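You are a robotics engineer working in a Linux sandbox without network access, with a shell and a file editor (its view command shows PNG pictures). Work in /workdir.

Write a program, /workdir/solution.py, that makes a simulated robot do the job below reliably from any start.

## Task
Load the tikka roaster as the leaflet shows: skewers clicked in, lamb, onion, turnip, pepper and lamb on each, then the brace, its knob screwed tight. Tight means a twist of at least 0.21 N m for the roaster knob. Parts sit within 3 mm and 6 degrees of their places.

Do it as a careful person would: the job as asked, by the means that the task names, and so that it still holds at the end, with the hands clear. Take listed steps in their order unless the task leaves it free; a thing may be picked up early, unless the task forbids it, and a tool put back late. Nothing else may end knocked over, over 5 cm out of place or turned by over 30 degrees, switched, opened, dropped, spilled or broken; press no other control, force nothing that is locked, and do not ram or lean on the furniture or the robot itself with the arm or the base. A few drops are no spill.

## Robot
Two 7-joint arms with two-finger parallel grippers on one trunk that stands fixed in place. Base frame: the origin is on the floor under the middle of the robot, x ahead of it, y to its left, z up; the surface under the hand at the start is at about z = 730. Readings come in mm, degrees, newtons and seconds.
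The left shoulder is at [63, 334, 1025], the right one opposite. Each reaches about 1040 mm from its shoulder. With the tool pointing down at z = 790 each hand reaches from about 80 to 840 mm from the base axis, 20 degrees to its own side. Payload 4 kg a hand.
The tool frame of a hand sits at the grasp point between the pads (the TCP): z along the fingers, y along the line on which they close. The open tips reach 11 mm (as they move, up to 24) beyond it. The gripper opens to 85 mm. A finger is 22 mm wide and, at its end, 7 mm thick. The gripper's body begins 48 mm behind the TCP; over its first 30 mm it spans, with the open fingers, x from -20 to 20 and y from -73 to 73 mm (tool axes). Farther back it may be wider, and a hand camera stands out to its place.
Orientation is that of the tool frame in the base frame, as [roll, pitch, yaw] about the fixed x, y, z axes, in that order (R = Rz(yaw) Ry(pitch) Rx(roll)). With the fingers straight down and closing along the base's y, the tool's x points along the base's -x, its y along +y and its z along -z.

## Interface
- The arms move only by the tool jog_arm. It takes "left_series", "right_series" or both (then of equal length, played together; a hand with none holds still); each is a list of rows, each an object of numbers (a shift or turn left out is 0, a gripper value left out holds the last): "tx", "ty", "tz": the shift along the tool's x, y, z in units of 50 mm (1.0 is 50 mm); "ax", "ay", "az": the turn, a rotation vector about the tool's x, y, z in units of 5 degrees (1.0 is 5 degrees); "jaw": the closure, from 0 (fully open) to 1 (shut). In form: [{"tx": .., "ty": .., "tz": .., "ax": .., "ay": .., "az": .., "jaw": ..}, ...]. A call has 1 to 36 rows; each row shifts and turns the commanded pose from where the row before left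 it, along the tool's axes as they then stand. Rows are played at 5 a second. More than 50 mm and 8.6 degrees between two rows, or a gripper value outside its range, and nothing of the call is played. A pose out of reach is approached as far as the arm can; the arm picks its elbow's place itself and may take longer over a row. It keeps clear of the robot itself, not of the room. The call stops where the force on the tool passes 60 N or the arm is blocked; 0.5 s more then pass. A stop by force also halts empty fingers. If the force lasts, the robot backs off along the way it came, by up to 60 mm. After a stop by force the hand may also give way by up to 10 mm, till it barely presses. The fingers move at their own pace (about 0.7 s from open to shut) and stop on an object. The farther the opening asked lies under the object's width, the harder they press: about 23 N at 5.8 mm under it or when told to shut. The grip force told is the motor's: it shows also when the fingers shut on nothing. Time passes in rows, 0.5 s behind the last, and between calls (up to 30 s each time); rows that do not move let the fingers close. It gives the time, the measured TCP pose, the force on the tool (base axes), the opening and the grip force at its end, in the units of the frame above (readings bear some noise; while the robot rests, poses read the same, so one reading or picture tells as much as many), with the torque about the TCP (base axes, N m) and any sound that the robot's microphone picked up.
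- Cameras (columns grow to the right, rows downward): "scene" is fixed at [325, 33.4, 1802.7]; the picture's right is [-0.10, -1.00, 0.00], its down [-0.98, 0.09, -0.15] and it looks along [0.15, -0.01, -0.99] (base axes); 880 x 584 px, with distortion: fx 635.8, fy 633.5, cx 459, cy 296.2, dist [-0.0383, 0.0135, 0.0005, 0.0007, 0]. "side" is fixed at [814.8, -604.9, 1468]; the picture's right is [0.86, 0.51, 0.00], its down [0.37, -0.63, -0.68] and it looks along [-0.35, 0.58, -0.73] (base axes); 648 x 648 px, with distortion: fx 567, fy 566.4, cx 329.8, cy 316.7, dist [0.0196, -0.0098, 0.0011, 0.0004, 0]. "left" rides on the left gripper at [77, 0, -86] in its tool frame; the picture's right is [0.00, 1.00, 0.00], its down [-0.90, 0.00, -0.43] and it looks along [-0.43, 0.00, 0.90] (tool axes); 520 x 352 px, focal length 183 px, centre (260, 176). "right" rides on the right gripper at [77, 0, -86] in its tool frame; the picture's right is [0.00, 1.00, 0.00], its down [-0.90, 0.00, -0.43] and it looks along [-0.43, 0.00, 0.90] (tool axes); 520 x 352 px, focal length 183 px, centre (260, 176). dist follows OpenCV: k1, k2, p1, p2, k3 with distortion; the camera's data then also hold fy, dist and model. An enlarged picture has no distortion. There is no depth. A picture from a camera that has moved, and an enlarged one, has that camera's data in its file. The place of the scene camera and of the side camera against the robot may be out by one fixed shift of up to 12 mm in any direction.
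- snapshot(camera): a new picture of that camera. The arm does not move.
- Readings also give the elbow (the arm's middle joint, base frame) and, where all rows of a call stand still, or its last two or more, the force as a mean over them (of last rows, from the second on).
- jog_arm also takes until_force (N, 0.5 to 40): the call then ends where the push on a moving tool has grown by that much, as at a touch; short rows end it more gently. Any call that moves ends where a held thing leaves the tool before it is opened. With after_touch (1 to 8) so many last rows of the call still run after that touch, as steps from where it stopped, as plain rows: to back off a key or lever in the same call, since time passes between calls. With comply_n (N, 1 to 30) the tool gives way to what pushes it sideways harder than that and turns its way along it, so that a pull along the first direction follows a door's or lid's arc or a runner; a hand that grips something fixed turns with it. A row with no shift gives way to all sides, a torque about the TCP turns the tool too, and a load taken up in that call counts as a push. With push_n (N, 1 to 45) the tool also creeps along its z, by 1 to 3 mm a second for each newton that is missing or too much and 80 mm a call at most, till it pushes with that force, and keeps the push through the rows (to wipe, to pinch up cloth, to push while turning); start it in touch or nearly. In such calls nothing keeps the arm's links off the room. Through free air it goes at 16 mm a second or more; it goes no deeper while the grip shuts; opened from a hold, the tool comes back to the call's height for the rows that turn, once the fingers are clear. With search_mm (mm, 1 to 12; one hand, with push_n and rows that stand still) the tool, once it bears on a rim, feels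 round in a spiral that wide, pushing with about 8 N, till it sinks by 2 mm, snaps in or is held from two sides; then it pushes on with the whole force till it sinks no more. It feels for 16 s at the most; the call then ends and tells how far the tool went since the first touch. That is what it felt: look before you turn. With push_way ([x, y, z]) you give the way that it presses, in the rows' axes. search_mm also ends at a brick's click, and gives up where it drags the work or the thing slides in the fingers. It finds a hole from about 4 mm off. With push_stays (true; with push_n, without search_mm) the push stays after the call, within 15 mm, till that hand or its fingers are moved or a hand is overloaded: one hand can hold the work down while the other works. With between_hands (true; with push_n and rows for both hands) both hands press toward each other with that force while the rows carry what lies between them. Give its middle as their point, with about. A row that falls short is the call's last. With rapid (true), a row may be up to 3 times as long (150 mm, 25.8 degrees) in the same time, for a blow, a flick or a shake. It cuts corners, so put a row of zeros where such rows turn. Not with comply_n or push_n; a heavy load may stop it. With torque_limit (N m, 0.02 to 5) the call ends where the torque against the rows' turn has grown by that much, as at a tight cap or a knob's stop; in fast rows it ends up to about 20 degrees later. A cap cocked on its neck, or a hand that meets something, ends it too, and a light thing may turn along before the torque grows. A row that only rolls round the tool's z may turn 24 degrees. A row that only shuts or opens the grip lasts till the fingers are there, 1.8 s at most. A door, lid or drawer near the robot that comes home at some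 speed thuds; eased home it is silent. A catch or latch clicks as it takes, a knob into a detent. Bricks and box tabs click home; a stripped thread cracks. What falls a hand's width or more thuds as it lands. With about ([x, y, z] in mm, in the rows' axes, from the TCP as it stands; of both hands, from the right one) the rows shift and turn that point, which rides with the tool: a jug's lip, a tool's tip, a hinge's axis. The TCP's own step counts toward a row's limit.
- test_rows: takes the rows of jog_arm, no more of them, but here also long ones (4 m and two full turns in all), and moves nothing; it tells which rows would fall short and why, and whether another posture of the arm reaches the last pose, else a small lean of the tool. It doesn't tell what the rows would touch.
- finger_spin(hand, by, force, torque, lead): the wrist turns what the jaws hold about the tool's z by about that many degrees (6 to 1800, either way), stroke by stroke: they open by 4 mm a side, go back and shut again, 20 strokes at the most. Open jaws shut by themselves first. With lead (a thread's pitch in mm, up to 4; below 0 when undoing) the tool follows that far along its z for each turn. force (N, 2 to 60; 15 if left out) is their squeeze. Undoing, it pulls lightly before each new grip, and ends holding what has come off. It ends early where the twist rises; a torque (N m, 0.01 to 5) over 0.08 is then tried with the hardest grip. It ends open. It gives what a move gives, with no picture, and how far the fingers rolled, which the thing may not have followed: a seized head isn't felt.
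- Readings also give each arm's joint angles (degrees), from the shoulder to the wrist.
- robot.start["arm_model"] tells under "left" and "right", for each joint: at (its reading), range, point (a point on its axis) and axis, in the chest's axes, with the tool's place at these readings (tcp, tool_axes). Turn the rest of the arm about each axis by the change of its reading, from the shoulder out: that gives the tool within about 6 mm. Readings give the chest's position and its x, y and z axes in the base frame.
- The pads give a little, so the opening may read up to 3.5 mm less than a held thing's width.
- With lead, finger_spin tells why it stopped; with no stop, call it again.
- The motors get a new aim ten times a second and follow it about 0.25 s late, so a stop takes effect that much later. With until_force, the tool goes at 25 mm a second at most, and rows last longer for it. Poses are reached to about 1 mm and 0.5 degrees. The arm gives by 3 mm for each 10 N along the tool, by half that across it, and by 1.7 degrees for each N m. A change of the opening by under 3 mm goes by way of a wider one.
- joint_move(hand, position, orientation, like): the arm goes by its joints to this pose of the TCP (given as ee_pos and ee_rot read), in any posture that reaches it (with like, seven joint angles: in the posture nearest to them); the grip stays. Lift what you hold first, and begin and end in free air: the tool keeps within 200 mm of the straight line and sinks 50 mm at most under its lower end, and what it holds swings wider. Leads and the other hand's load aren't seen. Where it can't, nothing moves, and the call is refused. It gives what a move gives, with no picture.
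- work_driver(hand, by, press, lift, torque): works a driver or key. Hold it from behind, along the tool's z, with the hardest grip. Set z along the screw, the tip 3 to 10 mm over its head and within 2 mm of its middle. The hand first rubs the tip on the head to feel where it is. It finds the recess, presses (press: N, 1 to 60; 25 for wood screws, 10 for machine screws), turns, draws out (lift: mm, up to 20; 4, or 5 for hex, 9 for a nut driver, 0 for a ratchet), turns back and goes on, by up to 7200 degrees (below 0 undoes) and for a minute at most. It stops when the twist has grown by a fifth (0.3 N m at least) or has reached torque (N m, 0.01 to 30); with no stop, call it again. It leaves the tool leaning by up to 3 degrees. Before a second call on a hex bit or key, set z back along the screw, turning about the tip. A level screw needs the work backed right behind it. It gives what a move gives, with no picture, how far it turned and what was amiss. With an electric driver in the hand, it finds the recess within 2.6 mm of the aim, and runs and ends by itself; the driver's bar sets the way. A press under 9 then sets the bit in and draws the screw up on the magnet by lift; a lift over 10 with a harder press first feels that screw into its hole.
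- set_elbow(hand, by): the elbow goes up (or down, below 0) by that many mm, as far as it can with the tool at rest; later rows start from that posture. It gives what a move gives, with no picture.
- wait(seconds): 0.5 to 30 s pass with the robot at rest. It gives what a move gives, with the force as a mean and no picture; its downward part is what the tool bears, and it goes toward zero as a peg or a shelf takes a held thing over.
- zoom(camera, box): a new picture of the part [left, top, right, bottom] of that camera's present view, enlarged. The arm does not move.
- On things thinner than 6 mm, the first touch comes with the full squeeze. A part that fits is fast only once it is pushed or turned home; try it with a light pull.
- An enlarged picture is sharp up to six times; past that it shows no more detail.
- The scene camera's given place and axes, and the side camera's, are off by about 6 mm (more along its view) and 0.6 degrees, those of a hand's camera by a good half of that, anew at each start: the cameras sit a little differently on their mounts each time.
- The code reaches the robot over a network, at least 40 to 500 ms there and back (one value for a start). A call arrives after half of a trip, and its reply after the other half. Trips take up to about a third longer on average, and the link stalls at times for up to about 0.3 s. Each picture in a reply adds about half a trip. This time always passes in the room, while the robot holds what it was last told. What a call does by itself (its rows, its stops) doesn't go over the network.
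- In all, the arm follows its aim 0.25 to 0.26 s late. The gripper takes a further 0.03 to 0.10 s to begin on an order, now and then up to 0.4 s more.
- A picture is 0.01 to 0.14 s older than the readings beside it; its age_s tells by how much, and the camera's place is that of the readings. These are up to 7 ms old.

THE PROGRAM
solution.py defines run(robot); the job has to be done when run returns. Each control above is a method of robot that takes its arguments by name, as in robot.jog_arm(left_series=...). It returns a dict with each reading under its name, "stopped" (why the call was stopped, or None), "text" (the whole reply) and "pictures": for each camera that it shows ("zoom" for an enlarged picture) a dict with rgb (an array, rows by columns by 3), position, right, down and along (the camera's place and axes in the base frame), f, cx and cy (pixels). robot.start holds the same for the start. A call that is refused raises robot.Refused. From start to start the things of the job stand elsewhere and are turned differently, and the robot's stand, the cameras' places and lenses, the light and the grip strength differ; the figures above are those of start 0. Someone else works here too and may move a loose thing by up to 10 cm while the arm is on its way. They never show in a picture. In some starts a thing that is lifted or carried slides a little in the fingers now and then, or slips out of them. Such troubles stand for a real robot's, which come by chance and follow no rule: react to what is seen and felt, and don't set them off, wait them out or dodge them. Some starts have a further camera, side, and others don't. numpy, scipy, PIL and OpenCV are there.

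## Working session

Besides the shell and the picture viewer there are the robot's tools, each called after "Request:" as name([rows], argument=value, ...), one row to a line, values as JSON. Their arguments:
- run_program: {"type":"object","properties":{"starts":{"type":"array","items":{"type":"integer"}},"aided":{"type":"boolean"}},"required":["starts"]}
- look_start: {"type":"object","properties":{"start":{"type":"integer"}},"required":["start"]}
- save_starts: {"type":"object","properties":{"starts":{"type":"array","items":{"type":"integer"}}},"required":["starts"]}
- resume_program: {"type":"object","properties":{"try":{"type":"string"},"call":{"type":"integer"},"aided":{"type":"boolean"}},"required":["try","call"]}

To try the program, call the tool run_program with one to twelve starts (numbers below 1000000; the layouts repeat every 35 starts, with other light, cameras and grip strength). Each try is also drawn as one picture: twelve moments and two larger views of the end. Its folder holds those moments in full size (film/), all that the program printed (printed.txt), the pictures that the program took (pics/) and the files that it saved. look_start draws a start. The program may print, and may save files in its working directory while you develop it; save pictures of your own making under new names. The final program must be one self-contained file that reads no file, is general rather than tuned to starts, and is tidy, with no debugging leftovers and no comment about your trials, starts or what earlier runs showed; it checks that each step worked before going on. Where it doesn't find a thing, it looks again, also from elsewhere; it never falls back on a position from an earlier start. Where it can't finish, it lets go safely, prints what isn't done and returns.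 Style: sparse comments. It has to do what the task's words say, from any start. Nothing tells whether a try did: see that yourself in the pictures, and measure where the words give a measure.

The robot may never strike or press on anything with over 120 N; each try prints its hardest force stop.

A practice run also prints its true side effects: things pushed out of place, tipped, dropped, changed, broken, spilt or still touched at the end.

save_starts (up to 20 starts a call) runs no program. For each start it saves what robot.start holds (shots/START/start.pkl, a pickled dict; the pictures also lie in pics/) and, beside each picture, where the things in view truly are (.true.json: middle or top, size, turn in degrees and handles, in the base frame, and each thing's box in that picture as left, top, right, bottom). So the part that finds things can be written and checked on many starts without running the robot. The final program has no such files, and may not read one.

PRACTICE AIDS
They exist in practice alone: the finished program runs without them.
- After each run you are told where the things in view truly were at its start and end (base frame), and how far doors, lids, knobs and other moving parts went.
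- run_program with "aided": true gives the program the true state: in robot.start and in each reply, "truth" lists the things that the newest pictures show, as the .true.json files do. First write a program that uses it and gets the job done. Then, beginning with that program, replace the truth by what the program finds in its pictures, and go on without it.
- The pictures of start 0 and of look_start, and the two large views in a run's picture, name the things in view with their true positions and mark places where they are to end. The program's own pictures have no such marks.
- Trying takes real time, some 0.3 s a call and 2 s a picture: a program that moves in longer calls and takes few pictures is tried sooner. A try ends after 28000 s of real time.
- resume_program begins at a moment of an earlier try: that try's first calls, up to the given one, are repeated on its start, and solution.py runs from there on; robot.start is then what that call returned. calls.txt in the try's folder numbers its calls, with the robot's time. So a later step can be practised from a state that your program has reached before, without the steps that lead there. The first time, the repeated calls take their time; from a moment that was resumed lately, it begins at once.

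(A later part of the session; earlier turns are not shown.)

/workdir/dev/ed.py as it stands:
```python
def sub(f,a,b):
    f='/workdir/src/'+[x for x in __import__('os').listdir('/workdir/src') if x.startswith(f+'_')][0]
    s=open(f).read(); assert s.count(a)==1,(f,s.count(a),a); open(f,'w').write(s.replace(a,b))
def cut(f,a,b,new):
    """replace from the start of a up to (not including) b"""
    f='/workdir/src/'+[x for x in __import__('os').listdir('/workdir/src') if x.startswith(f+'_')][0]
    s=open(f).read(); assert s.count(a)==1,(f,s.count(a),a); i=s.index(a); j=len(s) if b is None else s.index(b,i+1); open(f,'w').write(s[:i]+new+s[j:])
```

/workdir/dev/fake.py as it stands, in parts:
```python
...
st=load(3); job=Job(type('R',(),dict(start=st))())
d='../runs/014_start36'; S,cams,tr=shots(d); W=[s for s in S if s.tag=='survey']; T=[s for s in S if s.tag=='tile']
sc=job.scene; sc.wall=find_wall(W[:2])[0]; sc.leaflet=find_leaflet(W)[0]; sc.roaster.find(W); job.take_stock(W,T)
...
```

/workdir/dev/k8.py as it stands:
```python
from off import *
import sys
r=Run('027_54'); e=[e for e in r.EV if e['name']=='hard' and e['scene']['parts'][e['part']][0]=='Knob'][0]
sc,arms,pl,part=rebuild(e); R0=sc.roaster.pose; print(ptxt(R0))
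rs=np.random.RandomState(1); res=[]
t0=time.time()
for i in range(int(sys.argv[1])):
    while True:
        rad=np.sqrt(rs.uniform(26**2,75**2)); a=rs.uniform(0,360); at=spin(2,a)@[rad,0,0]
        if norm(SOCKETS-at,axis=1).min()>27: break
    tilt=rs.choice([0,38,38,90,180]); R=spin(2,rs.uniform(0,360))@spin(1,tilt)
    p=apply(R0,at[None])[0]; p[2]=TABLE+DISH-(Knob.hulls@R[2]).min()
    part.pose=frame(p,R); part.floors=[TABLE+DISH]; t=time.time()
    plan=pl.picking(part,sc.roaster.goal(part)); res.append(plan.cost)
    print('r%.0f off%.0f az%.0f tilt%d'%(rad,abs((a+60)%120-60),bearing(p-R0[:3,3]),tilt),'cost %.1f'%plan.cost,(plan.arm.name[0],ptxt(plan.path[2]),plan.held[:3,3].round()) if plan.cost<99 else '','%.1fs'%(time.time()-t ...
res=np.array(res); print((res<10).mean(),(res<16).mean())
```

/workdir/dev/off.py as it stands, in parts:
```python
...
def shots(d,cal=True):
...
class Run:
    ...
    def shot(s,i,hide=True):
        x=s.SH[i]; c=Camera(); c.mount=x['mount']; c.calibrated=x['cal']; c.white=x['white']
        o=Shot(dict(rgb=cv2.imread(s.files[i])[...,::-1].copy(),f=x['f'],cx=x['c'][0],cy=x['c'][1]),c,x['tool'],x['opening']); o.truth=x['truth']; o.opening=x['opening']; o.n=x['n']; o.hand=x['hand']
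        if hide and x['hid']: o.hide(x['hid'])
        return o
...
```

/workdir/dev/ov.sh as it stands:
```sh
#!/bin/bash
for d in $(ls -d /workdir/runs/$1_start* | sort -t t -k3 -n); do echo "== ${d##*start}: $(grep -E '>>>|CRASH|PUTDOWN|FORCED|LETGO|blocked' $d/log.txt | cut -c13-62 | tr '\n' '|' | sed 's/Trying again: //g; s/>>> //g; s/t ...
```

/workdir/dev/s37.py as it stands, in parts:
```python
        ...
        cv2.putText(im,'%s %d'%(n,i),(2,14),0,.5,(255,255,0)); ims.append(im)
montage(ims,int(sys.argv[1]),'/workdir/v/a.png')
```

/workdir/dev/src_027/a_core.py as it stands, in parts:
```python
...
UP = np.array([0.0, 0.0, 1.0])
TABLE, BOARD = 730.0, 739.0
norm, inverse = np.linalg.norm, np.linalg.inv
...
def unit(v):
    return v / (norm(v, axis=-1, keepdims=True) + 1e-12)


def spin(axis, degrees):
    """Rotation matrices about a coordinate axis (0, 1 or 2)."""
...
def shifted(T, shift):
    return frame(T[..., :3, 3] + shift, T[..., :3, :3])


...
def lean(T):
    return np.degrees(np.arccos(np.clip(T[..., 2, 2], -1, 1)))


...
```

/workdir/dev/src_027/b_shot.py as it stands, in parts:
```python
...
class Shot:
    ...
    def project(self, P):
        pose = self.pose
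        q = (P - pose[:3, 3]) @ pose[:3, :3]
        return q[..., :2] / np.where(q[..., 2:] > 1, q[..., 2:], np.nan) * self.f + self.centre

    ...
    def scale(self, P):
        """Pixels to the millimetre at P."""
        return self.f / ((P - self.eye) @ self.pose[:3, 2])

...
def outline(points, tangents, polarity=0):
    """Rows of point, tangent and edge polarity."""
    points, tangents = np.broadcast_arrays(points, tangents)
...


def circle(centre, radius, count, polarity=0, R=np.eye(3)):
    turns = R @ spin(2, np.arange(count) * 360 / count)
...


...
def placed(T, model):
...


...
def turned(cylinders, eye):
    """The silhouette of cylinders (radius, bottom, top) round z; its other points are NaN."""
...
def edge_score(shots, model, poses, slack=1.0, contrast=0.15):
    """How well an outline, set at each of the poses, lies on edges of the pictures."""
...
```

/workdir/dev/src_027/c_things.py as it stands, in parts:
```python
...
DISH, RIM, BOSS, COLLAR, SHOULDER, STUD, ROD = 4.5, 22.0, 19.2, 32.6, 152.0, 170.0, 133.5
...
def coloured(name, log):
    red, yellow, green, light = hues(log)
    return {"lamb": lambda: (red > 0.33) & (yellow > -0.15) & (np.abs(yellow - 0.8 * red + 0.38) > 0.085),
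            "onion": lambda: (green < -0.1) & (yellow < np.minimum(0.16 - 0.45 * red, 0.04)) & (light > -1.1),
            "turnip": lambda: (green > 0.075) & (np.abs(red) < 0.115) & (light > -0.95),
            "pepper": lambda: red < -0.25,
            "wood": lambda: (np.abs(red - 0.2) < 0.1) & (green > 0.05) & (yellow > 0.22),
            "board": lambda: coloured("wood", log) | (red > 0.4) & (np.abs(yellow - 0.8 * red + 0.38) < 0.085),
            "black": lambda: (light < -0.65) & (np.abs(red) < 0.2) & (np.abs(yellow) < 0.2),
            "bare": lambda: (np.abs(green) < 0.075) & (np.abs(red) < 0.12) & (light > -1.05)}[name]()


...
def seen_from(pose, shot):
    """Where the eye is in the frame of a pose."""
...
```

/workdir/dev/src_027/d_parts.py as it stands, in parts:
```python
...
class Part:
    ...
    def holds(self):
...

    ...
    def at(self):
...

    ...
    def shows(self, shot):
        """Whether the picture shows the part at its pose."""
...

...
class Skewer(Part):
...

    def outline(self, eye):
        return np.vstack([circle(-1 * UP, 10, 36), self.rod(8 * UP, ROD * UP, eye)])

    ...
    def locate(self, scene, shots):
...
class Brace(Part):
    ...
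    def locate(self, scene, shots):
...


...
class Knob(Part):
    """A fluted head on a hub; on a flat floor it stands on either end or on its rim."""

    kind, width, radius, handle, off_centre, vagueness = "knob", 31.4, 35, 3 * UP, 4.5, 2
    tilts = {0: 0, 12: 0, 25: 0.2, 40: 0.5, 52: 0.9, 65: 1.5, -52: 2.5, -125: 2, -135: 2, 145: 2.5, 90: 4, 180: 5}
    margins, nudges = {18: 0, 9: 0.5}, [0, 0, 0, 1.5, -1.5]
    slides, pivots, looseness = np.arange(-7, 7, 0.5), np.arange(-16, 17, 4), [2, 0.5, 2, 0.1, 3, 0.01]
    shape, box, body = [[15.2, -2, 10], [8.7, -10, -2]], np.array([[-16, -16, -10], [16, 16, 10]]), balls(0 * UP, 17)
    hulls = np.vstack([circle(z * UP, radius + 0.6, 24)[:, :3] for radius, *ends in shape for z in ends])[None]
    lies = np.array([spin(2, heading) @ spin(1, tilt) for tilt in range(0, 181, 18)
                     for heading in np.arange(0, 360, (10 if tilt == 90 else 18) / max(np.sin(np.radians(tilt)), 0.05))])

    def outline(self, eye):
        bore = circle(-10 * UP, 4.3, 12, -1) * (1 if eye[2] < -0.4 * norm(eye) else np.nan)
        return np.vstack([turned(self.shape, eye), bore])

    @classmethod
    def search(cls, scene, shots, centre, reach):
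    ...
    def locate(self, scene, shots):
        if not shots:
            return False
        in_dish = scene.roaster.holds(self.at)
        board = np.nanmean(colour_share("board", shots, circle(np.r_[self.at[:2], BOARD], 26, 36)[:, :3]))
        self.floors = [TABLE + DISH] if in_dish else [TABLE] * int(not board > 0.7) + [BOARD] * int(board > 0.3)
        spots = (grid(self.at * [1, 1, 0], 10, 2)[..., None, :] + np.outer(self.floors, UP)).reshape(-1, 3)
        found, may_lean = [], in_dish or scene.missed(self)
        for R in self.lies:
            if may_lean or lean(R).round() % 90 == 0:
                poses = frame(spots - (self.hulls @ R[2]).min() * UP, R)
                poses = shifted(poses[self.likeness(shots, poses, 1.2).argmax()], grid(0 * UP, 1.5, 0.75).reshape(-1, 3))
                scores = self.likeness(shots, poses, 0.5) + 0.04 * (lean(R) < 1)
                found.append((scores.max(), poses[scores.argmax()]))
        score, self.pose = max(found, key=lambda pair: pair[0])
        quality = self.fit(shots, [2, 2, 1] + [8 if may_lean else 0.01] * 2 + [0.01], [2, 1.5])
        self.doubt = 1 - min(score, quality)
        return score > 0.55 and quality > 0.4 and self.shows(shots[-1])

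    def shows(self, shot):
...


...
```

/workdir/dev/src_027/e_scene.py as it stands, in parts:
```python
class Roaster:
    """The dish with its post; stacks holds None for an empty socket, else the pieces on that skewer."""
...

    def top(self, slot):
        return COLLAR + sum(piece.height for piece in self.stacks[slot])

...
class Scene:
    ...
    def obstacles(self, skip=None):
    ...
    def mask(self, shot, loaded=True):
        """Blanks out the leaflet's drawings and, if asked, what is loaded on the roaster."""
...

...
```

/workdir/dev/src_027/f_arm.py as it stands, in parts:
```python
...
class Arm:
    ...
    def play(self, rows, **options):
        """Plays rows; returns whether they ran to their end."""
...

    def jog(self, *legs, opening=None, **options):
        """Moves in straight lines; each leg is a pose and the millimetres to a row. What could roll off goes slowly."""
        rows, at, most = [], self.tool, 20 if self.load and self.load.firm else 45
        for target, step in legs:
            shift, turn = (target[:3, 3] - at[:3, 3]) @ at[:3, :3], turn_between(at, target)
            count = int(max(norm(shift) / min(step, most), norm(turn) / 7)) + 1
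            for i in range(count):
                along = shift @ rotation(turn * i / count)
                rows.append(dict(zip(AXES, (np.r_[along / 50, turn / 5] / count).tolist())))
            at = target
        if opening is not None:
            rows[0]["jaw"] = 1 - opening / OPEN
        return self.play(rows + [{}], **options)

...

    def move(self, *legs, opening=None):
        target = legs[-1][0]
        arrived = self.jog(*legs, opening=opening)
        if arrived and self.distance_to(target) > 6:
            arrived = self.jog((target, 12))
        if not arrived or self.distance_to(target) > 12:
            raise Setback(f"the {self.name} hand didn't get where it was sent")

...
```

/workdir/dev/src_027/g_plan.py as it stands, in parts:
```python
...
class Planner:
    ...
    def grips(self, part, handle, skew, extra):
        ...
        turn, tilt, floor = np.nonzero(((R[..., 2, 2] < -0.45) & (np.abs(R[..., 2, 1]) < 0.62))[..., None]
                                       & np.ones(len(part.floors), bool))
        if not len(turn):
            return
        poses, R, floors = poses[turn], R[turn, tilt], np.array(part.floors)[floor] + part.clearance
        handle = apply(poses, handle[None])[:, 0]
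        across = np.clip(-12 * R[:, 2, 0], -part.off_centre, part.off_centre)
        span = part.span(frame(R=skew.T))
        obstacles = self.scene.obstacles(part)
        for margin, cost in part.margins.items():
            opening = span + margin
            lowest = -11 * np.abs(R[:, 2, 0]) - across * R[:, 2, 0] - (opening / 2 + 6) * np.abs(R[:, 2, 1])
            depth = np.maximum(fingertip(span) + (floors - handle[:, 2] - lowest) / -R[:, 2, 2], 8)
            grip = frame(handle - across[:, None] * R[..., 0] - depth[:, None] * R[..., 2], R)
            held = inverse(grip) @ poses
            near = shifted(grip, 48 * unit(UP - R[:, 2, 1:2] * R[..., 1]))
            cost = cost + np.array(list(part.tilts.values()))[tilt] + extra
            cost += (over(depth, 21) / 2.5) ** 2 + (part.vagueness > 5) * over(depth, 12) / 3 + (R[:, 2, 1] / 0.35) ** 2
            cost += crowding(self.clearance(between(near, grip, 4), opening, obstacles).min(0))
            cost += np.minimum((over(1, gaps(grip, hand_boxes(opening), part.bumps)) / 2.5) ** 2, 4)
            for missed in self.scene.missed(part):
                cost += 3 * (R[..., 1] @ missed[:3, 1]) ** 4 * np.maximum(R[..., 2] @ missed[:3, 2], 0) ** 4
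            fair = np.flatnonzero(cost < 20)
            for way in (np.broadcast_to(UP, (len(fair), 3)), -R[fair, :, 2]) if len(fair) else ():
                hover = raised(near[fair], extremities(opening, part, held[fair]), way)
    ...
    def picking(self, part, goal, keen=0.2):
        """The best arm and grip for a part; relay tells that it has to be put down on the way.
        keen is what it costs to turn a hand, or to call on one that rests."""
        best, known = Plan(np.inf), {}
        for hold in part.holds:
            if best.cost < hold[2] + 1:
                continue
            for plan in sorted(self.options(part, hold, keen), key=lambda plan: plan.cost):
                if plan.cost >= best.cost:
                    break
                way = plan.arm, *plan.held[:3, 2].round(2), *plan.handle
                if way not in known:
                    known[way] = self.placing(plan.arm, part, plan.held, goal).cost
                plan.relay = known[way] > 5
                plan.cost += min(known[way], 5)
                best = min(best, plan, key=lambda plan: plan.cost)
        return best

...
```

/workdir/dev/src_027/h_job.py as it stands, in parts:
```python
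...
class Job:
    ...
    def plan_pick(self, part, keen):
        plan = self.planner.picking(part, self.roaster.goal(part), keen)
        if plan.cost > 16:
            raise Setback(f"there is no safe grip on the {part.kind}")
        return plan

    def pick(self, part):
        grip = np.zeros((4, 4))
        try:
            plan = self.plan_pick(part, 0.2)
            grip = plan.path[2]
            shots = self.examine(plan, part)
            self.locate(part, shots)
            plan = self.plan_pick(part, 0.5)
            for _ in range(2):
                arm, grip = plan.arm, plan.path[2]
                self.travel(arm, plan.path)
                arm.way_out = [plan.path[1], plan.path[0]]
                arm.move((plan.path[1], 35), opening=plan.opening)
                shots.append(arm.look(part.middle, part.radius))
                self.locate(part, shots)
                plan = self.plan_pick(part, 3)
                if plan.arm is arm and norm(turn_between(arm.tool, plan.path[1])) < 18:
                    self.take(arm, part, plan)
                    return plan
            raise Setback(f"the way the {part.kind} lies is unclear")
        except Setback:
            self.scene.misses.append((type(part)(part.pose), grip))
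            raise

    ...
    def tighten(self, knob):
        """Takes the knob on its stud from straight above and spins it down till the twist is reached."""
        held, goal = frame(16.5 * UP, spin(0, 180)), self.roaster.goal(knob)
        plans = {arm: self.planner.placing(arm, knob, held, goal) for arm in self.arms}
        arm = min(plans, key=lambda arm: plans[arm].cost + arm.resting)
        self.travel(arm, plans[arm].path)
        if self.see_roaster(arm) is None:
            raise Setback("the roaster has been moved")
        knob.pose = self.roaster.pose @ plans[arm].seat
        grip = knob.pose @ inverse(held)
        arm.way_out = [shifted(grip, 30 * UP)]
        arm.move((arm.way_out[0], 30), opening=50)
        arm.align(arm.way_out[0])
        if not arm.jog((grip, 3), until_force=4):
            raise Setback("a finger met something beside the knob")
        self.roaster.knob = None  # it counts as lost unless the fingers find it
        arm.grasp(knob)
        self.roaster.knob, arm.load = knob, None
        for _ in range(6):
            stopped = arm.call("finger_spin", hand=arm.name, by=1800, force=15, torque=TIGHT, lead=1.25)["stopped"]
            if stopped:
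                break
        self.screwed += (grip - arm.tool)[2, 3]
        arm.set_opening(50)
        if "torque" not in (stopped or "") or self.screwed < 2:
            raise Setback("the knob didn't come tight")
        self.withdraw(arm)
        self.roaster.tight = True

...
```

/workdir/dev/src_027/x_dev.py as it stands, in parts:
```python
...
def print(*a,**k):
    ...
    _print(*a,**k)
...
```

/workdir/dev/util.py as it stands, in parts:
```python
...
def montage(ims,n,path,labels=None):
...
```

```bash
cd /workdir/dev; export OMP_NUM_THREADS=1 OPENBLAS_NUM_THREADS=1; cat > e1.py <<'E'
from ed import *
sub('c','''"black": lambda: (light < -0.65) & (np.abs(red) < 0.2) & (np.abs(yellow) < 0.2),''','''"black": lambda: (light < -0.65) & (np.abs(red - np.clip(yellow, -0.3, 0) / 2) < 0.2) & (yellow < 0.2),''')
sub('g','''            near = shifted(grip, 48 * unit(UP - R[:, 2, 1:2] * R[..., 1]))
''','''            near = shifted(grip, 48 * (-R[..., 2] if roofed else unit(UP - R[:, 2, 1:2] * R[..., 1])))
''')
sub('g','''        obstacles = self.scene.obstacles(part)
        for margin, cost in part.margins.items():''','''        obstacles = self.scene.obstacles(part)
        roofed = self.scene.roaster.holds(part.at) and any(self.scene.roaster.stacks)
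        for margin, cost in part.margins.items():''')
E
python e1.py; python k8.py 30 | cut -c1-100
```

```text
[553.  71. 730.] h-31 t180
r26 off11 az78 tilt0 cost inf  2.8s
r51 off46 az163 tilt38 cost 8.2 ('l', '[489.  81. 772.] h137 t-29', array([ 4.,  0., 28.])) 1.1s
r54 off37 az52 tilt38 cost inf  1.5s
r54 off35 az124 tilt0 cost 8.9 ('l', '[517. 118. 761.] h-20 t40', array([-6.,  0., 16.])) 1.3s
r65 off49 az-102 tilt38 cost 4.4 ('r', '[550.  -3. 768.] h93 t46', array([-5.,  0., 25.])) 1.0s
r71 off31 az-0 tilt90 cost 10.1 ('l', '[628.  87. 766.] h44 t-50', array([ 3.,  0., 23.])) 0.4s
r71 off35 az4 tilt90 cost 14.3 ('l', '[625.  89. 765.] h-138 t55', array([-6., -0., 18.])) 0.4s
r52 off49 az40 tilt0 cost 24.6 ('l', '[597. 111. 759.] h-126 t52', array([-7., -0., 15.])) 1.7s
r64 off60 az-91 tilt90 cost 3.0 ('r', '[552.   2. 761.] h-90 t-38', array([ 2.,  0., 12.])) 0.5s
r75 off29 az-122 tilt38 cost 2.8 ('r', '[519.   1. 770.] h-107 t-22', array([ 4., -0., 23.])) 1.4s
r34 off41 az130 tilt38 cost 14.0 ('l', '[527. 110. 772.] h7 t23', array([-7., -0., 27.])) 1.6s
r72 off43 az12 tilt90 cost inf  0.8s
r64 off44 az45 tilt38 cost 16.2 ('l', '[601. 121. 767.] h130 t6', array([-3., -0., 20.])) 0.9s
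r60 off36 az173 tilt90 cost 21.2 ('l', '[482.  70. 771.] h145 t-35', array([ 7.,  0., 24.])) 0.8s
r44 off37 az52 tilt38 cost inf  1.6s
r60 off35 az-66 tilt0 cost 6.6 ('r', '[577.  11. 761.] h86 t40', array([-6.,  0., 16.])) 2.2s
r50 off34 az175 tilt0 cost 18.1 ('l', '[499.  82. 759.] h-54 t52', array([-7.,  0., 15.])) 1.4s
r45 off37 az-69 tilt180 cost 11.4 ('r', '[566.  14. 758.] h77 t55', array([-2.,  0., 21.])) 1.4s
r54 off32 az177 tilt38 cost 9.0 ('l', '[496.  77. 761.] h137 t-38', array([ 4.,  0., 13.])) 1.9s
r67 off38 az-113 tilt38 cost 12.4 ('r', '[537.   2. 770.] h76 t36', array([-7.,  0., 25.])) 1.5s
r65 off49 az138 tilt180 cost 10.0 ('l', '[498. 120. 761.] h138 t-35', array([ 3.,  0., 18.])) 1.7s
r45 off59 az-92 tilt0 cost 4.6 ('r', '[552.  19. 759.] h92 t52', array([-7., -0., 15.])) 1.4s
r37 off24 az-55 tilt180 cost inf  1.0s
r43 off57 az152 tilt0 cost 15.3 ('l', '[510.  94. 761.] h-27 t40', array([-6.,  0., 16.])) 1.6s
r57 off58 az31 tilt180 cost 14.6 ('l', '[609. 111. 760.] h-126 t45', array([-2.,  0., 20.])) 1.2s
r29 off31 az58 tilt38 cost inf  1.1s
r45 off36 az53 tilt90 cost inf  0.3s
r53 off31 az-120 tilt180 cost 12.9 ('r', '[530.  14. 760.] h109 t45', array([-2.,  0., 20.])) 1.1s
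r50 off55 az24 tilt0 cost inf  1.6s
r35 off39 az50 tilt38 cost inf  1.0s
0.3 0.5666666666666667
```

```bash
cd /workdir/dev; export OMP_NUM_THREADS=1 OPENBLAS_NUM_THREADS=1; cat > e2.py <<'E'
from ed import *
sub('d','''    """A fluted head on a hub; on a flat floor it stands on either end or on its rim."""''','''    """A fluted head on a hub; on a flat floor it stands on either end or on its rim, or leans on rim and hub."""''')
sub('d','''np.array([[-16, -16, -10], [16, 16, 10]])''','''np.array([[-12, -12, -8], [12, 12, 10]])''')
cut('d','''    lies = np.array([spin(2, heading)''','''    def outline(self, eye):
        bore''','''    rests = [0, 38, 90, 180]
    lies = np.array([spin(2, heading) @ spin(1, tilt) for tilt in (*rests, 19, 55, 72, 108, 126, 144, 162)
                     for heading in np.arange(0, 360, (10 if tilt == 90 else 18) / max(np.sin(np.radians(tilt)), 0.05))])

''')
sub('d','''        found, may_lean = [], in_dish or scene.missed(self)
        for R in self.lies:
            if may_lean or lean(R).round() % 90 == 0:
''','''        found, propped = [], scene.missed(self)
        for R in self.lies:
            resting = lean(R).round() in self.rests
            if resting or propped:
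''')
sub('d','''+ 0.04 * (lean(R) < 1)''','''+ 0.03 * resting + 0.02 * (lean(R) < 1)''')
sub('d','''[8 if may_lean else 0.01] * 2''','''[8 if propped or 30 < lean(self.pose) < 45 else 0.01] * 2''')
E
python e2.py; cat > k9.py <<'E'
from off import *
import sys
ims=[]
class S:
    def __init__(s,e): s.roaster=Roaster(); s.roaster.pose=e['roaster']
    def missed(s,p): return []
for a in sys.argv[1:]:
    n,pics=a.split(':'); r=Run(n)
    for last in map(int,pics.split(',')):
        es=[e for e in r.EV if e['name']=='locate' and e['kind']=='Knob' and len(e['shots']) and e['shots'][-1]==last]
        e=min(es,key=lambda e:e.get('q',[0,0])[-1]) if 'q' in es[0] else es[0]
        sh=[r.shot(i) for i in e['shots']]; p=Knob(e['before']); t=time.time(); ok=p.locate(S(e),sh)
        print(n,last,len(sh),ok,p.at.round(1),'lean %.0f doubt %.2f'%(lean(p.pose),p.doubt),'%.1fs'%(time.time()-t))
        for s in sh[-3:]:
            u=s.project(p.at); h=int(34*s.scale(p.at)); k=87/h
            g=np.percentile(s.rgb[max(0,int(u[1]-h)):int(u[1]+h),max(0,int(u[0]-h)):int(u[0]+h)],70)
            im=np.uint8(255*np.clip(s.rgb/g*.6,0,1)); im=cv2.warpAffine(im,np.float32([[k,0,87-u[0]*k],[0,k,87-u[1]*k]]),(174,174),flags=cv2.INTER_CUBIC)
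            for v in s.project(placed(p.pose,p.outline(seen_from(p.pose,s)))[::2,:3]):
                if np.isfinite(v).all(): cv2.circle(im,tuple(np.int32(((v-u)*k+87)*16)),12,(255,0,0),-1,cv2.LINE_AA,4)
            cv2.putText(im,'%s %d'%(n,last),(2,14),0,.5,(255,255,0)); ims.append(im)
        ims+=[ims[-1]*0]*(3-len(sh[-3:]))
montage(ims,9,'/workdir/v/a.png')
E
grep -A14 "def .*locate" ../src/x_dev.py | head -30; for f in ../runs/02[1-7]_*/log.txt; do awk -v f=$f '/left the fingers/&&/knob/{d=1} d&&/locate knob/&&!/found/{print f,$0}' $f; done | awk '{print $1,$6,$7,$8,$9,$10,$(NF-4),$(NF-3),$(NF-2),$NF}' | grep -E " 74[3-9]\.| 75[0-9]\." | grep -vE "\-3[0-9][0-9]\.|\-2[0-9][0-9]\." | grep True | sed 's#../runs/##; s#/log.txt##' | awk 'c[$1]++<3' | head -50
```

```text
022_start13 True [550.7 156.3 752.9] d 103 [0.41, 0.59] 112
022_start17 True [678.2 170.6 745.8] d 90 [0.74, 0.26] 75
022_start17 True [678.5 170.5 746. ] 90 [0.78, 0.22] 78
022_start17 True [678.5 170.3 746.2] d 90 [0.81, 0.19] 79
022_start24 True [546.8 95.9 751.7] d 92 [0.5, 0.5] 73
022_start24 True [547.1 96.6 748.6] d 56 [0.64, 0.36] 76
022_start24 True [545.1 95.5 750.4] d 87 [0.71, 0.29] 77
022_start3 True [381.9 -9.8 746. ] 90 [0.54, 0.46] 123
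022_start3 True [382.5 -9.7 746.5] d 90 [0.74, 0.26] 126
022_start3 True [382.5 -9.8 746.6] d 90 [0.76, 0.24] 127
022_start7 True [367.8 6.7 745.3] d 90 [0.48, 0.52] 99
023_start12 True [395.9 -19.8 746. ] 90 [0.74, 0.26] 79
023_start12 True [395.6 -19.7 746.8] d 90 [0.75, 0.25] 80
026_start13 True [536.6 -37. 744.4] d 90 [0.54, 0.46] 108
026_start13 True [537.9 -37.3 748.3] d 128 [0.42, 0.58] 127
026_start13 True [537.4 -35.2 746.2] d 91 [0.58, 0.42] 136
026_start26 True [575.1 84.2 744.5] d 177 [0.68, 0.32] 56
026_start26 True [574.9 83.6 744.1] d 177 [0.49, 0.51] 80
026_start26 True [575.3 83.9 745.4] d 175 [0.52, 0.48] 104
027_start39 True [485.5 195. 749.1] d 0 [0.82, 0.18] 180
027_start39 True [491.6 122.9 750.3] d 92 [0.57, 0.43] 180
027_start39 True [492.9 124.8 750.3] d 93 [0.47, 0.53] 250
027_start42 True [602.4 192.2 746.9] d 90 [0.55, 0.45] 201
027_start42 True [602.1 192.3 746.1] d 90 [0.66, 0.34] 202
027_start45 True [513. 152.3 753.2] d 121 [0.44, 0.56] 197
027_start45 True [509.6 168.7 752.9] d 123 [0.44, 0.56] 224
027_start45 True [509.4 153.8 750.9] d 86 [0.63, 0.37] 243
027_start48 True [505. -68.7 750.8] d 180 [0.8, 0.2] 199
027_start48 True [505.1 -68. 749. ] 180 [0.8, 0.2] 205
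027_start48 True [505.1 -68.2 748.9] d 180 [0.82, 0.18] 206
027_start54 True [501.2 85.9 743.8] d 6 [0.53, 0.47] 176
027_start54 True [508.9 82.7 753.1] d 128 [0.47, 0.53] 179
027_start54 True [552.1 153.8 753. ] 109 [0.42, 0.58] 231
027_start60 True [527.9 57.3 747.8] d 34 [0.63, 0.42] 175
027_start60 True [589.1 -0.4 753.2] d 110 [0.41, 0.59] 181
027_start60 True [530.2 58.5 744.6] d 3 [0.43, 0.57] 209
027_start62 True [379.1 6.8 745.9] d 90 [0.7, 0.3] 270
027_start62 True [379.3 6.4 746.4] d 90 [0.76, 0.24] 271
027_start64 True [ 415.4 -109.1 745.8] 90 [0.87, 0.13] 194
027_start64 True [ 415.4 -109.4 746.1] 90 [0.88, 0.12] 195grep: warning: stray \ before -
```

```bash
cd /workdir/dev; export OMP_NUM_THREADS=1 OPENBLAS_NUM_THREADS=1; cat > e3.py <<'E'
s=open('k9.py').read()
s=s.replace("""        e=min(es,key=lambda e:e.get('q',[0,0])[-1]) if 'q' in es[0] else es[0]
""","""        es=[e for e in es if norm((e['after']-e['roaster'])[:2,3])<88] or es
        e=max(es,key=lambda e:np.mean([edge_score([r.shot(i)],turned(Knob.shape,seen_from(e['after'],r.shot(i))),e['after'],.5) for i in e['shots']]))
""")
open('k9.py','w').write(s)
E
python e3.py; python k9.py 022_24:73,76,77 026_26:56,80 027_39:250 027_45:197,243 027_54:176,179 027_60:175,209 026_13:108,136 022_13:112
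```

```text
022_24 73 3 True [546.8  96.2 751.6] lean 90 doubt 0.52 0.6s
022_24 76 2 True [546.6 102.6 750.8] lean 90 doubt 0.35 0.4s
022_24 77 3 True [545.2  95.5 750.6] lean 90 doubt 0.32 0.5s
026_26 56 2 True [575.1  84.4 744.6] lean 180 doubt 0.32 0.4s
026_26 80 2 True [574.9  83.6 743.8] lean 180 doubt 0.53 0.5s
027_39 250 2 True [493.2 124.8 750.2] lean 90 doubt 0.53 0.4s
027_45 197 2 False [500.6 151.4 750.6] lean 90 doubt 0.65 0.5s
027_45 243 2 True [509.4 153.9 751.2] lean 90 doubt 0.43 0.5s
027_54 176 4 True [500.8  86.1 744.2] lean 0 doubt 0.49 1.1s
027_54 179 2 True [504.8  84.6 748.1] lean 37 doubt 0.51 0.5s
027_60 175 3 True [527.9  57.3 748.1] lean 36 doubt 0.43 0.9s
027_60 209 2 True [530.1  58.5 744.5] lean 0 doubt 0.54 0.6s
026_13 108 4 True [536.6 -37.  744.4] lean 90 doubt 0.46 0.8s
026_13 136 3 True [537.4 -35.2 746.5] lean 90 doubt 0.42 0.7s
022_13 112 2 False [549.1 158.9 750.3] lean 90 doubt 0.62 0.4s
```

View /workdir/v/a.png

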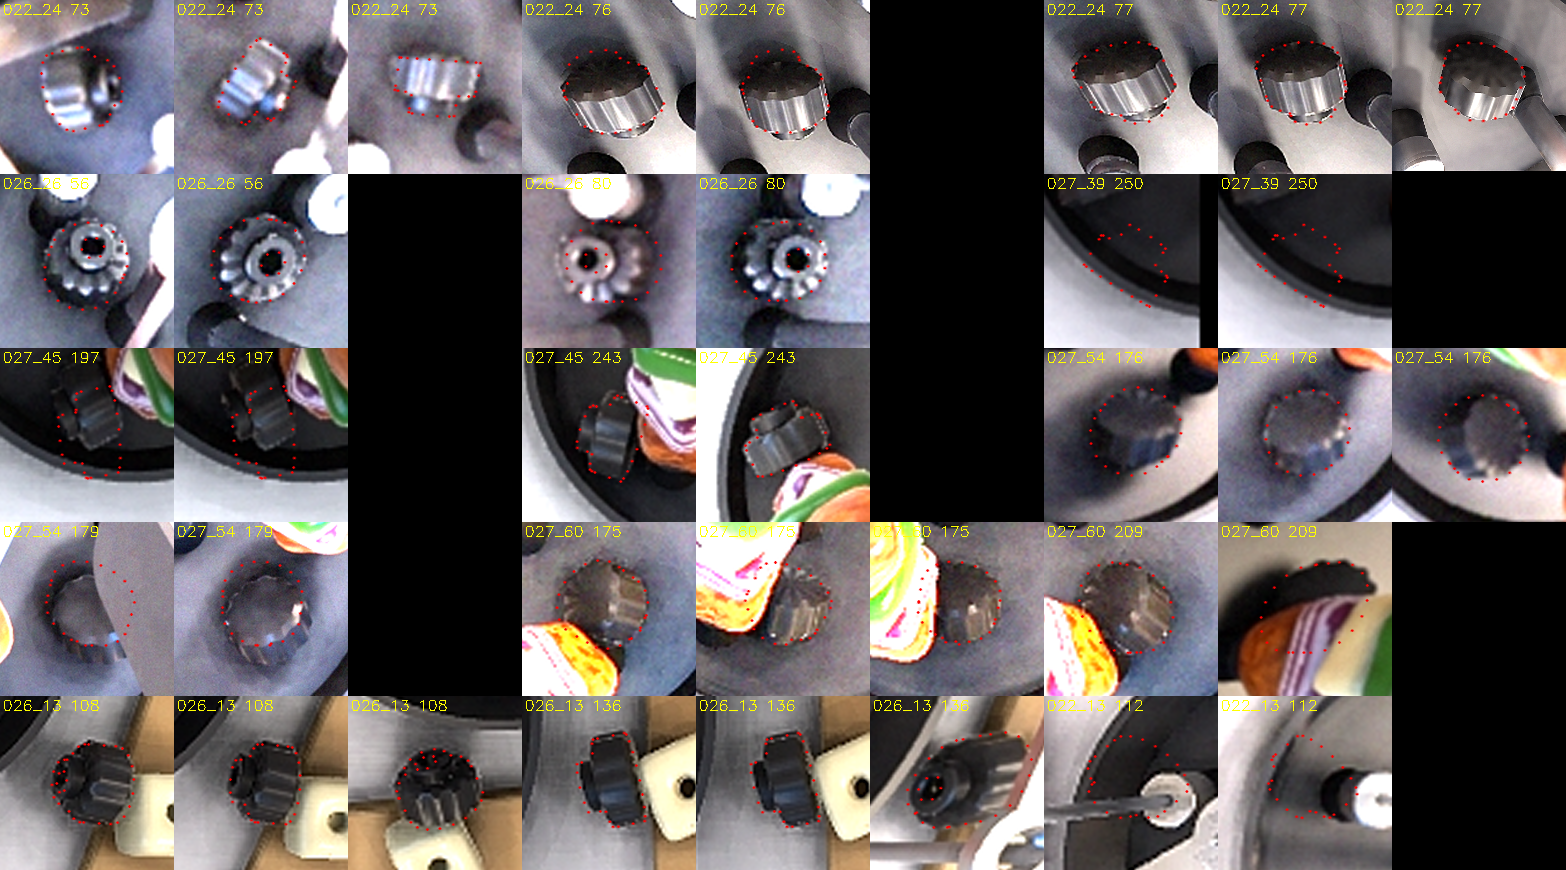

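```bash
cd /workdir; grep -h "enter knob True" runs/02[1-7]_*/log.txt | sed 's/.*got //' | awk '{print int($1*2)/2}' | sort -n | uniq -c | tr '\n' ' '; echo;  grep -h "enter brace True" runs/02[1-7]_*/log.txt | sed 's/.*got //' | awk '{print int($1)}' | sort -n | uniq -c | tr '\n' ' '; echo; awk '/FORCED DROP brace/{f=1} f' runs/027_start62/log.txt | grep -E "locate|grasp|>>>|enter|confirm|follow|picking|put" | cut -c1-150 | head -36
```

```text
      1 -6.5       1 -4.5       1 -3       1 -2.5       2 -1.5       6 -1       7 -0.5       4 0 
      1 -1      23 0      10 1       2 2 
 987.7  624 >>> Trying again: the brace left the fingers.
 993.0  633   confirm brace False [0.5, 0.26] pic 169
1012.8  646   picking brace cost 1.74 l [542.5  93.3 909. ] h0 t13 open 26 held [30.7  0.  12.5] skew 0  2.1s
1027.1  651   locate brace True [574.9  92.5 903.5] d [-0.3  0.5 -0.2] lean 5 [0.88, 0.82, 0.82, 0.92, 0.25]  pic 176
1027.1  651   picking brace cost 1.49 l [542.2  93.7 909.1] h0 t12 open 26 held [30.7  0.  12.5] skew 0  1.4s
1031.2  654   locate brace True [574.9  92.4 903.7] d [ 0.  -0.1  0.2] lean 5 [0.89, 0.84, 0.84, 0.92, 0.25]  pic 177
1031.2  654   picking brace cost 1.54 l [542.2  93.6 909.3] h0 t12 open 26 held [30.7 -0.  12.5] skew 0  2.6s
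1039.7  658   grasp brace w 11.5 F 43.5 force [-0.2 -0.9 -0.1]
1042.8  661   follow brace 1 SLID d [ 0.5 -0.2 -0.1] turn [-0.3 -0.3  0.3] [0.86]  pic 178
1045.6  665   follow brace 1  d [0. 0. 0.] turn [0. 0. 0.] [0.87]  pic 180
1052.0  671   enter brace False l [537.3  86.1 892.8] h-10 t12 want 0 got 15.2 side [-0.3  0.1] [0.4 0.3] F [ 0.6 -0.4  0. ] sq 44
1052.0  671 >>> The brace didn't go in; looking again.
1063.5  681   enter brace False l [537.2  86.  892.8] h-9 t12 want 0 got 15.5 side [0. 0.] [-1.1  0.2] F [-0.6  0.8  0.3] sq 43
1063.5  681 >>> The brace didn't go in; looking again.
1077.6  691   follow brace 2 SLID d [ 0.6 -0.1  0.6] turn [-0.7 -0.7  0.4] [0.73]  pic 185
1085.3  698   enter brace False l [536.5  86.4 893.6] h-10 t12 want 0 got 14.3 side [0. 0.] [0.5 0.4] F [-0.1 -0.1 -0.1] sq 44
1085.3  698 >>> The brace didn't go in; looking again.
1099.5  708   follow brace 2 SLID d [ 0.1 -0.2  0.5] turn [-0.7 -0.5  0.6] [0.75]  pic 189
1106.2  714   enter brace False l [538.6  86.  893.6] h-10 t12 want 0 got 14.3 side [0. 0.] [-0.5  0. ] F [-1.5  1.4 -0.3] sq 44
1106.2  714 >>> The brace didn't go in; looking again.
1120.5  724   follow brace 2 SLID d [ 0.4 -0.3  0.5] turn [-0.4 -0.6  0.5] [0.74]  pic 193
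1128.2  731   enter brace False l [535.7  86.3 893.5] h-10 t12 want 0 got 14.3 side [ 0.4 -0.1] [ 0.5 -0.8] F [-0.5 -0.3  0.6] sq 44
1128.2  731 >>> The brace didn't go in; looking again.
1142.5  741   follow brace 2 SLID d [ 0.1 -0.3  1.1] turn [-1.  -0.7  0.6] [0.76]  pic 197
1151.4  749   enter brace False l [536.9  85.8 894.2] h-10 t12 want 0 got 13.9 side [-0.   0.1] [ 0.9 -0.5] F [-0.7  1.1 -0.4] sq 44
1151.4  749 >>> The brace didn't go in; looking again.
1168.7  759   follow brace 2 SLID d [ 0.3 -0.4  0.5] turn [-0.7 -0.7  0.5] [0.65]  pic 201
1176.9  767   enter brace False l [539.6  85.5 893.7] h-10 t12 want 0 got 17.3 side [-0.5  0.4] [-0.6  0. ] F [-0.4  0.2 -0.1] sq 44
1176.9  767 >>> The brace didn't go in; looking again.
1193.5  777   follow brace 2  d [0. 0. 0.] turn [0. 0. 0.] [0.61]  pic 205
1199.3  783   enter brace False l [534.8  86.3 892.8] h-9 t12 want 0 got 18.3 side [-0.3 -0.1] [-0.6  1.6] F [-0.2 -0.3 -0.1] sq 44
1199.3  783 >>> The brace didn't go in; looking again.
1201.9  785 >>> Trying again: the brace couldn't be fitted from this grip.
1211.3  791   follow brace 2 SLID d [ 0.3 -0.4  0.9] turn [-0.4 -0.5  0.5] [0.75]  pic 209
1229.3  801   picking brace cost 0.62 l [429.3 -19.6 756.8] h-120 t12 open 26 held [30.7  0.  14.6] skew -0  1.8s
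1236.2  808   locate brace True [413.8 -46.4 735. ] d [  1.    1.9 -13.8] lean 1 [0.73, 0.52, 0.7, 0.83, 0.25]  pic 212
```

```bash
cd /workdir/dev; export OMP_NUM_THREADS=1 OPENBLAS_NUM_THREADS=1; cat > e4.py <<'E'
from ed import *
sub('e','''    def top(self, slot):''','''    def roofs(self, point):
        """Whether a point lies down in the dish, among loaded skewers."""
        return self.holds(point) and any(self.stacks) and point[2] < TABLE + COLLAR

    def top(self, slot):''')
sub('g','''        obstacles = self.scene.obstacles(part)
        roofed = self.scene.roaster.holds(part.at) and any(self.scene.roaster.stacks)
''','''        obstacles, roofed = self.scene.obstacles(part), self.scene.roaster.roofs(part.at)
''')
sub('g','''plan.relay = known[way] > 5
''','''plan.relay = known[way] > 5 or self.scene.roaster.roofs(part.at)
''')
sub('d','''    rests = [0, 38, 90, 180]
''','''    rests, earlier = [0, 38, 90, 180], []
''')
sub('d','''        in_dish = scene.roaster.holds(self.at)
        board =''','''        in_dish = scene.roaster.holds(self.at)
        if in_dish:  # black on black: every view is needed
            for shot in shots:
                scene.mask(shot)
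            self.earlier = shots = list(dict.fromkeys(self.earlier + shots))
        board =''')
sub('d','''        found, propped = [], scene.missed(self)''','''        found, propped = [], len(scene.missed(self)) % 2''')
sub('d','''        return score > 0.55 and quality > 0.4 and self.shows(shots[-1])''','''        return score > 0.55 and quality > 0.4 and (in_dish or self.shows(shots[-1]))''')
sub('h','''        if plan.cost > 16:''','''        if plan.cost > 16 + 2 * len(self.scene.missed(part)):''')
sub('h','''                arm.move((plan.path[1], 35), opening=plan.opening)
''','''                arm.move((plan.path[1], 35), opening=plan.opening, until_force=5 if plan.cost > 10 else None)
''')
sub('f','''    def move(self, *legs, opening=None):
        target = legs[-1][0]
        arrived = self.jog(*legs, opening=opening)
''','''    def move(self, *legs, **options):
        target = legs[-1][0]
        arrived = self.jog(*legs, **options)
''')
sub('f','''    def jog(self, *legs, opening=None, **options):''','''    def jog(self, *legs, opening=None, until_force=None):''')
sub('f','''        return self.play(rows + [{}], **options)''','''        return self.play(rows + [{}], **({"until_force": until_force} if until_force else {}))''')
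E
python e4.py; grep -n "jog(" ../src/[a-h]_*.py | grep -vE "until_force=[0-9.]+\)|def jog" | cut -c1-150; sed -n 1,171p ../src/x_dev.py | grep -n -E "jog|move" | head
```

```text
../src/f_arm.py:95:        arrived = self.jog(*legs, **options)
../src/f_arm.py:97:            arrived = self.jog((target, 12))
../src/f_arm.py:118:        self.jog(*[(tool, 45) for tool in self.kinematics.forward(way)[2]])
../src/h_job.py:52:                    arm.jog((shifted(arm.tool, np.clip(toward, -90, 110)), 35))
../src/h_job.py:340:        arm.jog((at(goal.rise + 3), 4), (at(-10), 1.2), until_force=4 if isinstance(part, Brace) else 12)
28:    if c=='joint_move': CMD[s.name]=frame(k['position'],Rotation.from_euler('xyz',k['orientation'],degrees=True).as_matrix())
29:    if c=='jog_arm':
138:        elif u<0.45: s.travel(arm,plan.path); arm.move((shifted(arm.tool,np.r_[RNG.uniform(-120,30),RNG.uniform(-150,150),0]),40))
141:            arm.move(*([(p[0]+v*(p[1]-p[0]),35)] if v<1 else [(p[1],35),(p[1]+(v-1)*(p[2]-p[1]),25)]))
```

```bash
cd /workdir/dev; cat > e5.py <<'E'
from ed import *
sub('h','''        self.roaster.knob = None  # it counts''','''        self.roaster.knob, self.lost = None, knob.at  # it counts''')
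E
python e5.py; sed -n 125,171p ../src/x_dev.py | cut -c1-220; cd ..; cp -r src dev/src_028; ./build.sh dev "LIMIT=2800; DROPS.update(knob=1)"
```

```text
def _(f,s): L('SURVEY'); return f(s)
@wrap(Job,'look_again')
def _(f,s,kind,point):
    L('LOOK',kind.kind,point); t=time.time(); n=len(SH); f(s,kind,point); F=[p for p in s.scene.parts if isinstance(p,kind)]
    EV.append(dict(name='again',kind=kind.__name__,point=point,shots=list(range(n,len(SH))),found=[(type(p).__name__,p.pose,p.doubt) for p in F],roaster=s.roaster.pose,stacks=stk(s.roaster),leaflet=s.scene.leaflet,wall=s
    L('  found',*['%s%s%.1f'%(type(p).__name__,p.middle.round().astype(int),s.scene.doubt(p)) for p in F],'pic',n,'%.0fs'%(time.time()-t))
DROPS={}; RNG=np.random.default_rng()
@wrap(Job,'bring')
def _(f,s,arm,plan,goal,*a):
    k=arm.load.kind
    if DROPS.get(k,0)>0:
        DROPS[k]-=1; u=RNG.random()
        if u<0.2: pass
        elif u<0.45: s.travel(arm,plan.path); arm.move((shifted(arm.tool,np.r_[RNG.uniform(-120,30),RNG.uniform(-150,150),0]),40))
        else:
            s.travel(arm,plan.path); v=RNG.uniform(0,1.6); p=plan.path
            arm.move(*([(p[0]+v*(p[1]-p[0]),35)] if v<1 else [(p[1],35),(p[1]+(v-1)*(p[2]-p[1]),25)]))
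            if v>1: arm.way_out=[p[2],p[1]]
        L('FORCED DROP',k,arm.load.at); arm.set_opening(arm.opening+12); arm.play([{}]*4)
    return f(s,arm,plan,goal,*a)
@wrap(Job,'carry_out')
def _(f,s):
    try: f(s)
    except Unfinished: raise
    except Exception: L('CRASH',traceback.format_exc()); _print(traceback.format_exc()[-600:]); raise
ONLY=[]
@wrap(Job,'advance')
def _(f,s):
    if ONLY and s.roaster.lacking()[0] not in ONLY: raise Unfinished('ONLY done')
    return f(s)
_init=Job.__init__
def _i(s,robot): _init(s,robot); s.troubles=s.troubles[:2]; ST['food']=[t['centre'] for t in robot.start.get('truth',[]) if 'piece' in t['name']]
@wrap(Scene,'obstacles')
def _(f,s,*a): return f(s,*a) if LAYERS or not ST['food'] else np.vstack([f(s,*a),balls(np.array(ST['food'],float),18)])
Job.__init__=_i
_run=run
def run(robot):
    t=time.time()
    try: _run(robot)
    except Exception: L('CRASH',traceback.format_exc()); _print(traceback.format_exc()[-600:])
    L('END real %.0f'%(time.time()-t))
    for x in SH: x['white']=x.pop('cam').white
    for e in EV:
        if 'scene' in e:
            sc=e['scene']; d=dict(vars(sc)); d['parts']=[(type(p).__name__,dict(vars(p))) for p in sc.parts]; d['misses']=[]; d['roaster']=dict(vars(sc.roaster),stacks=stk(sc.roaster)); e['scene']=d
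    pickle.dump((SH,EV,CALLS),open('dev.pkl','wb'))
    _print('\n'*3000)
2450 solution.py
```

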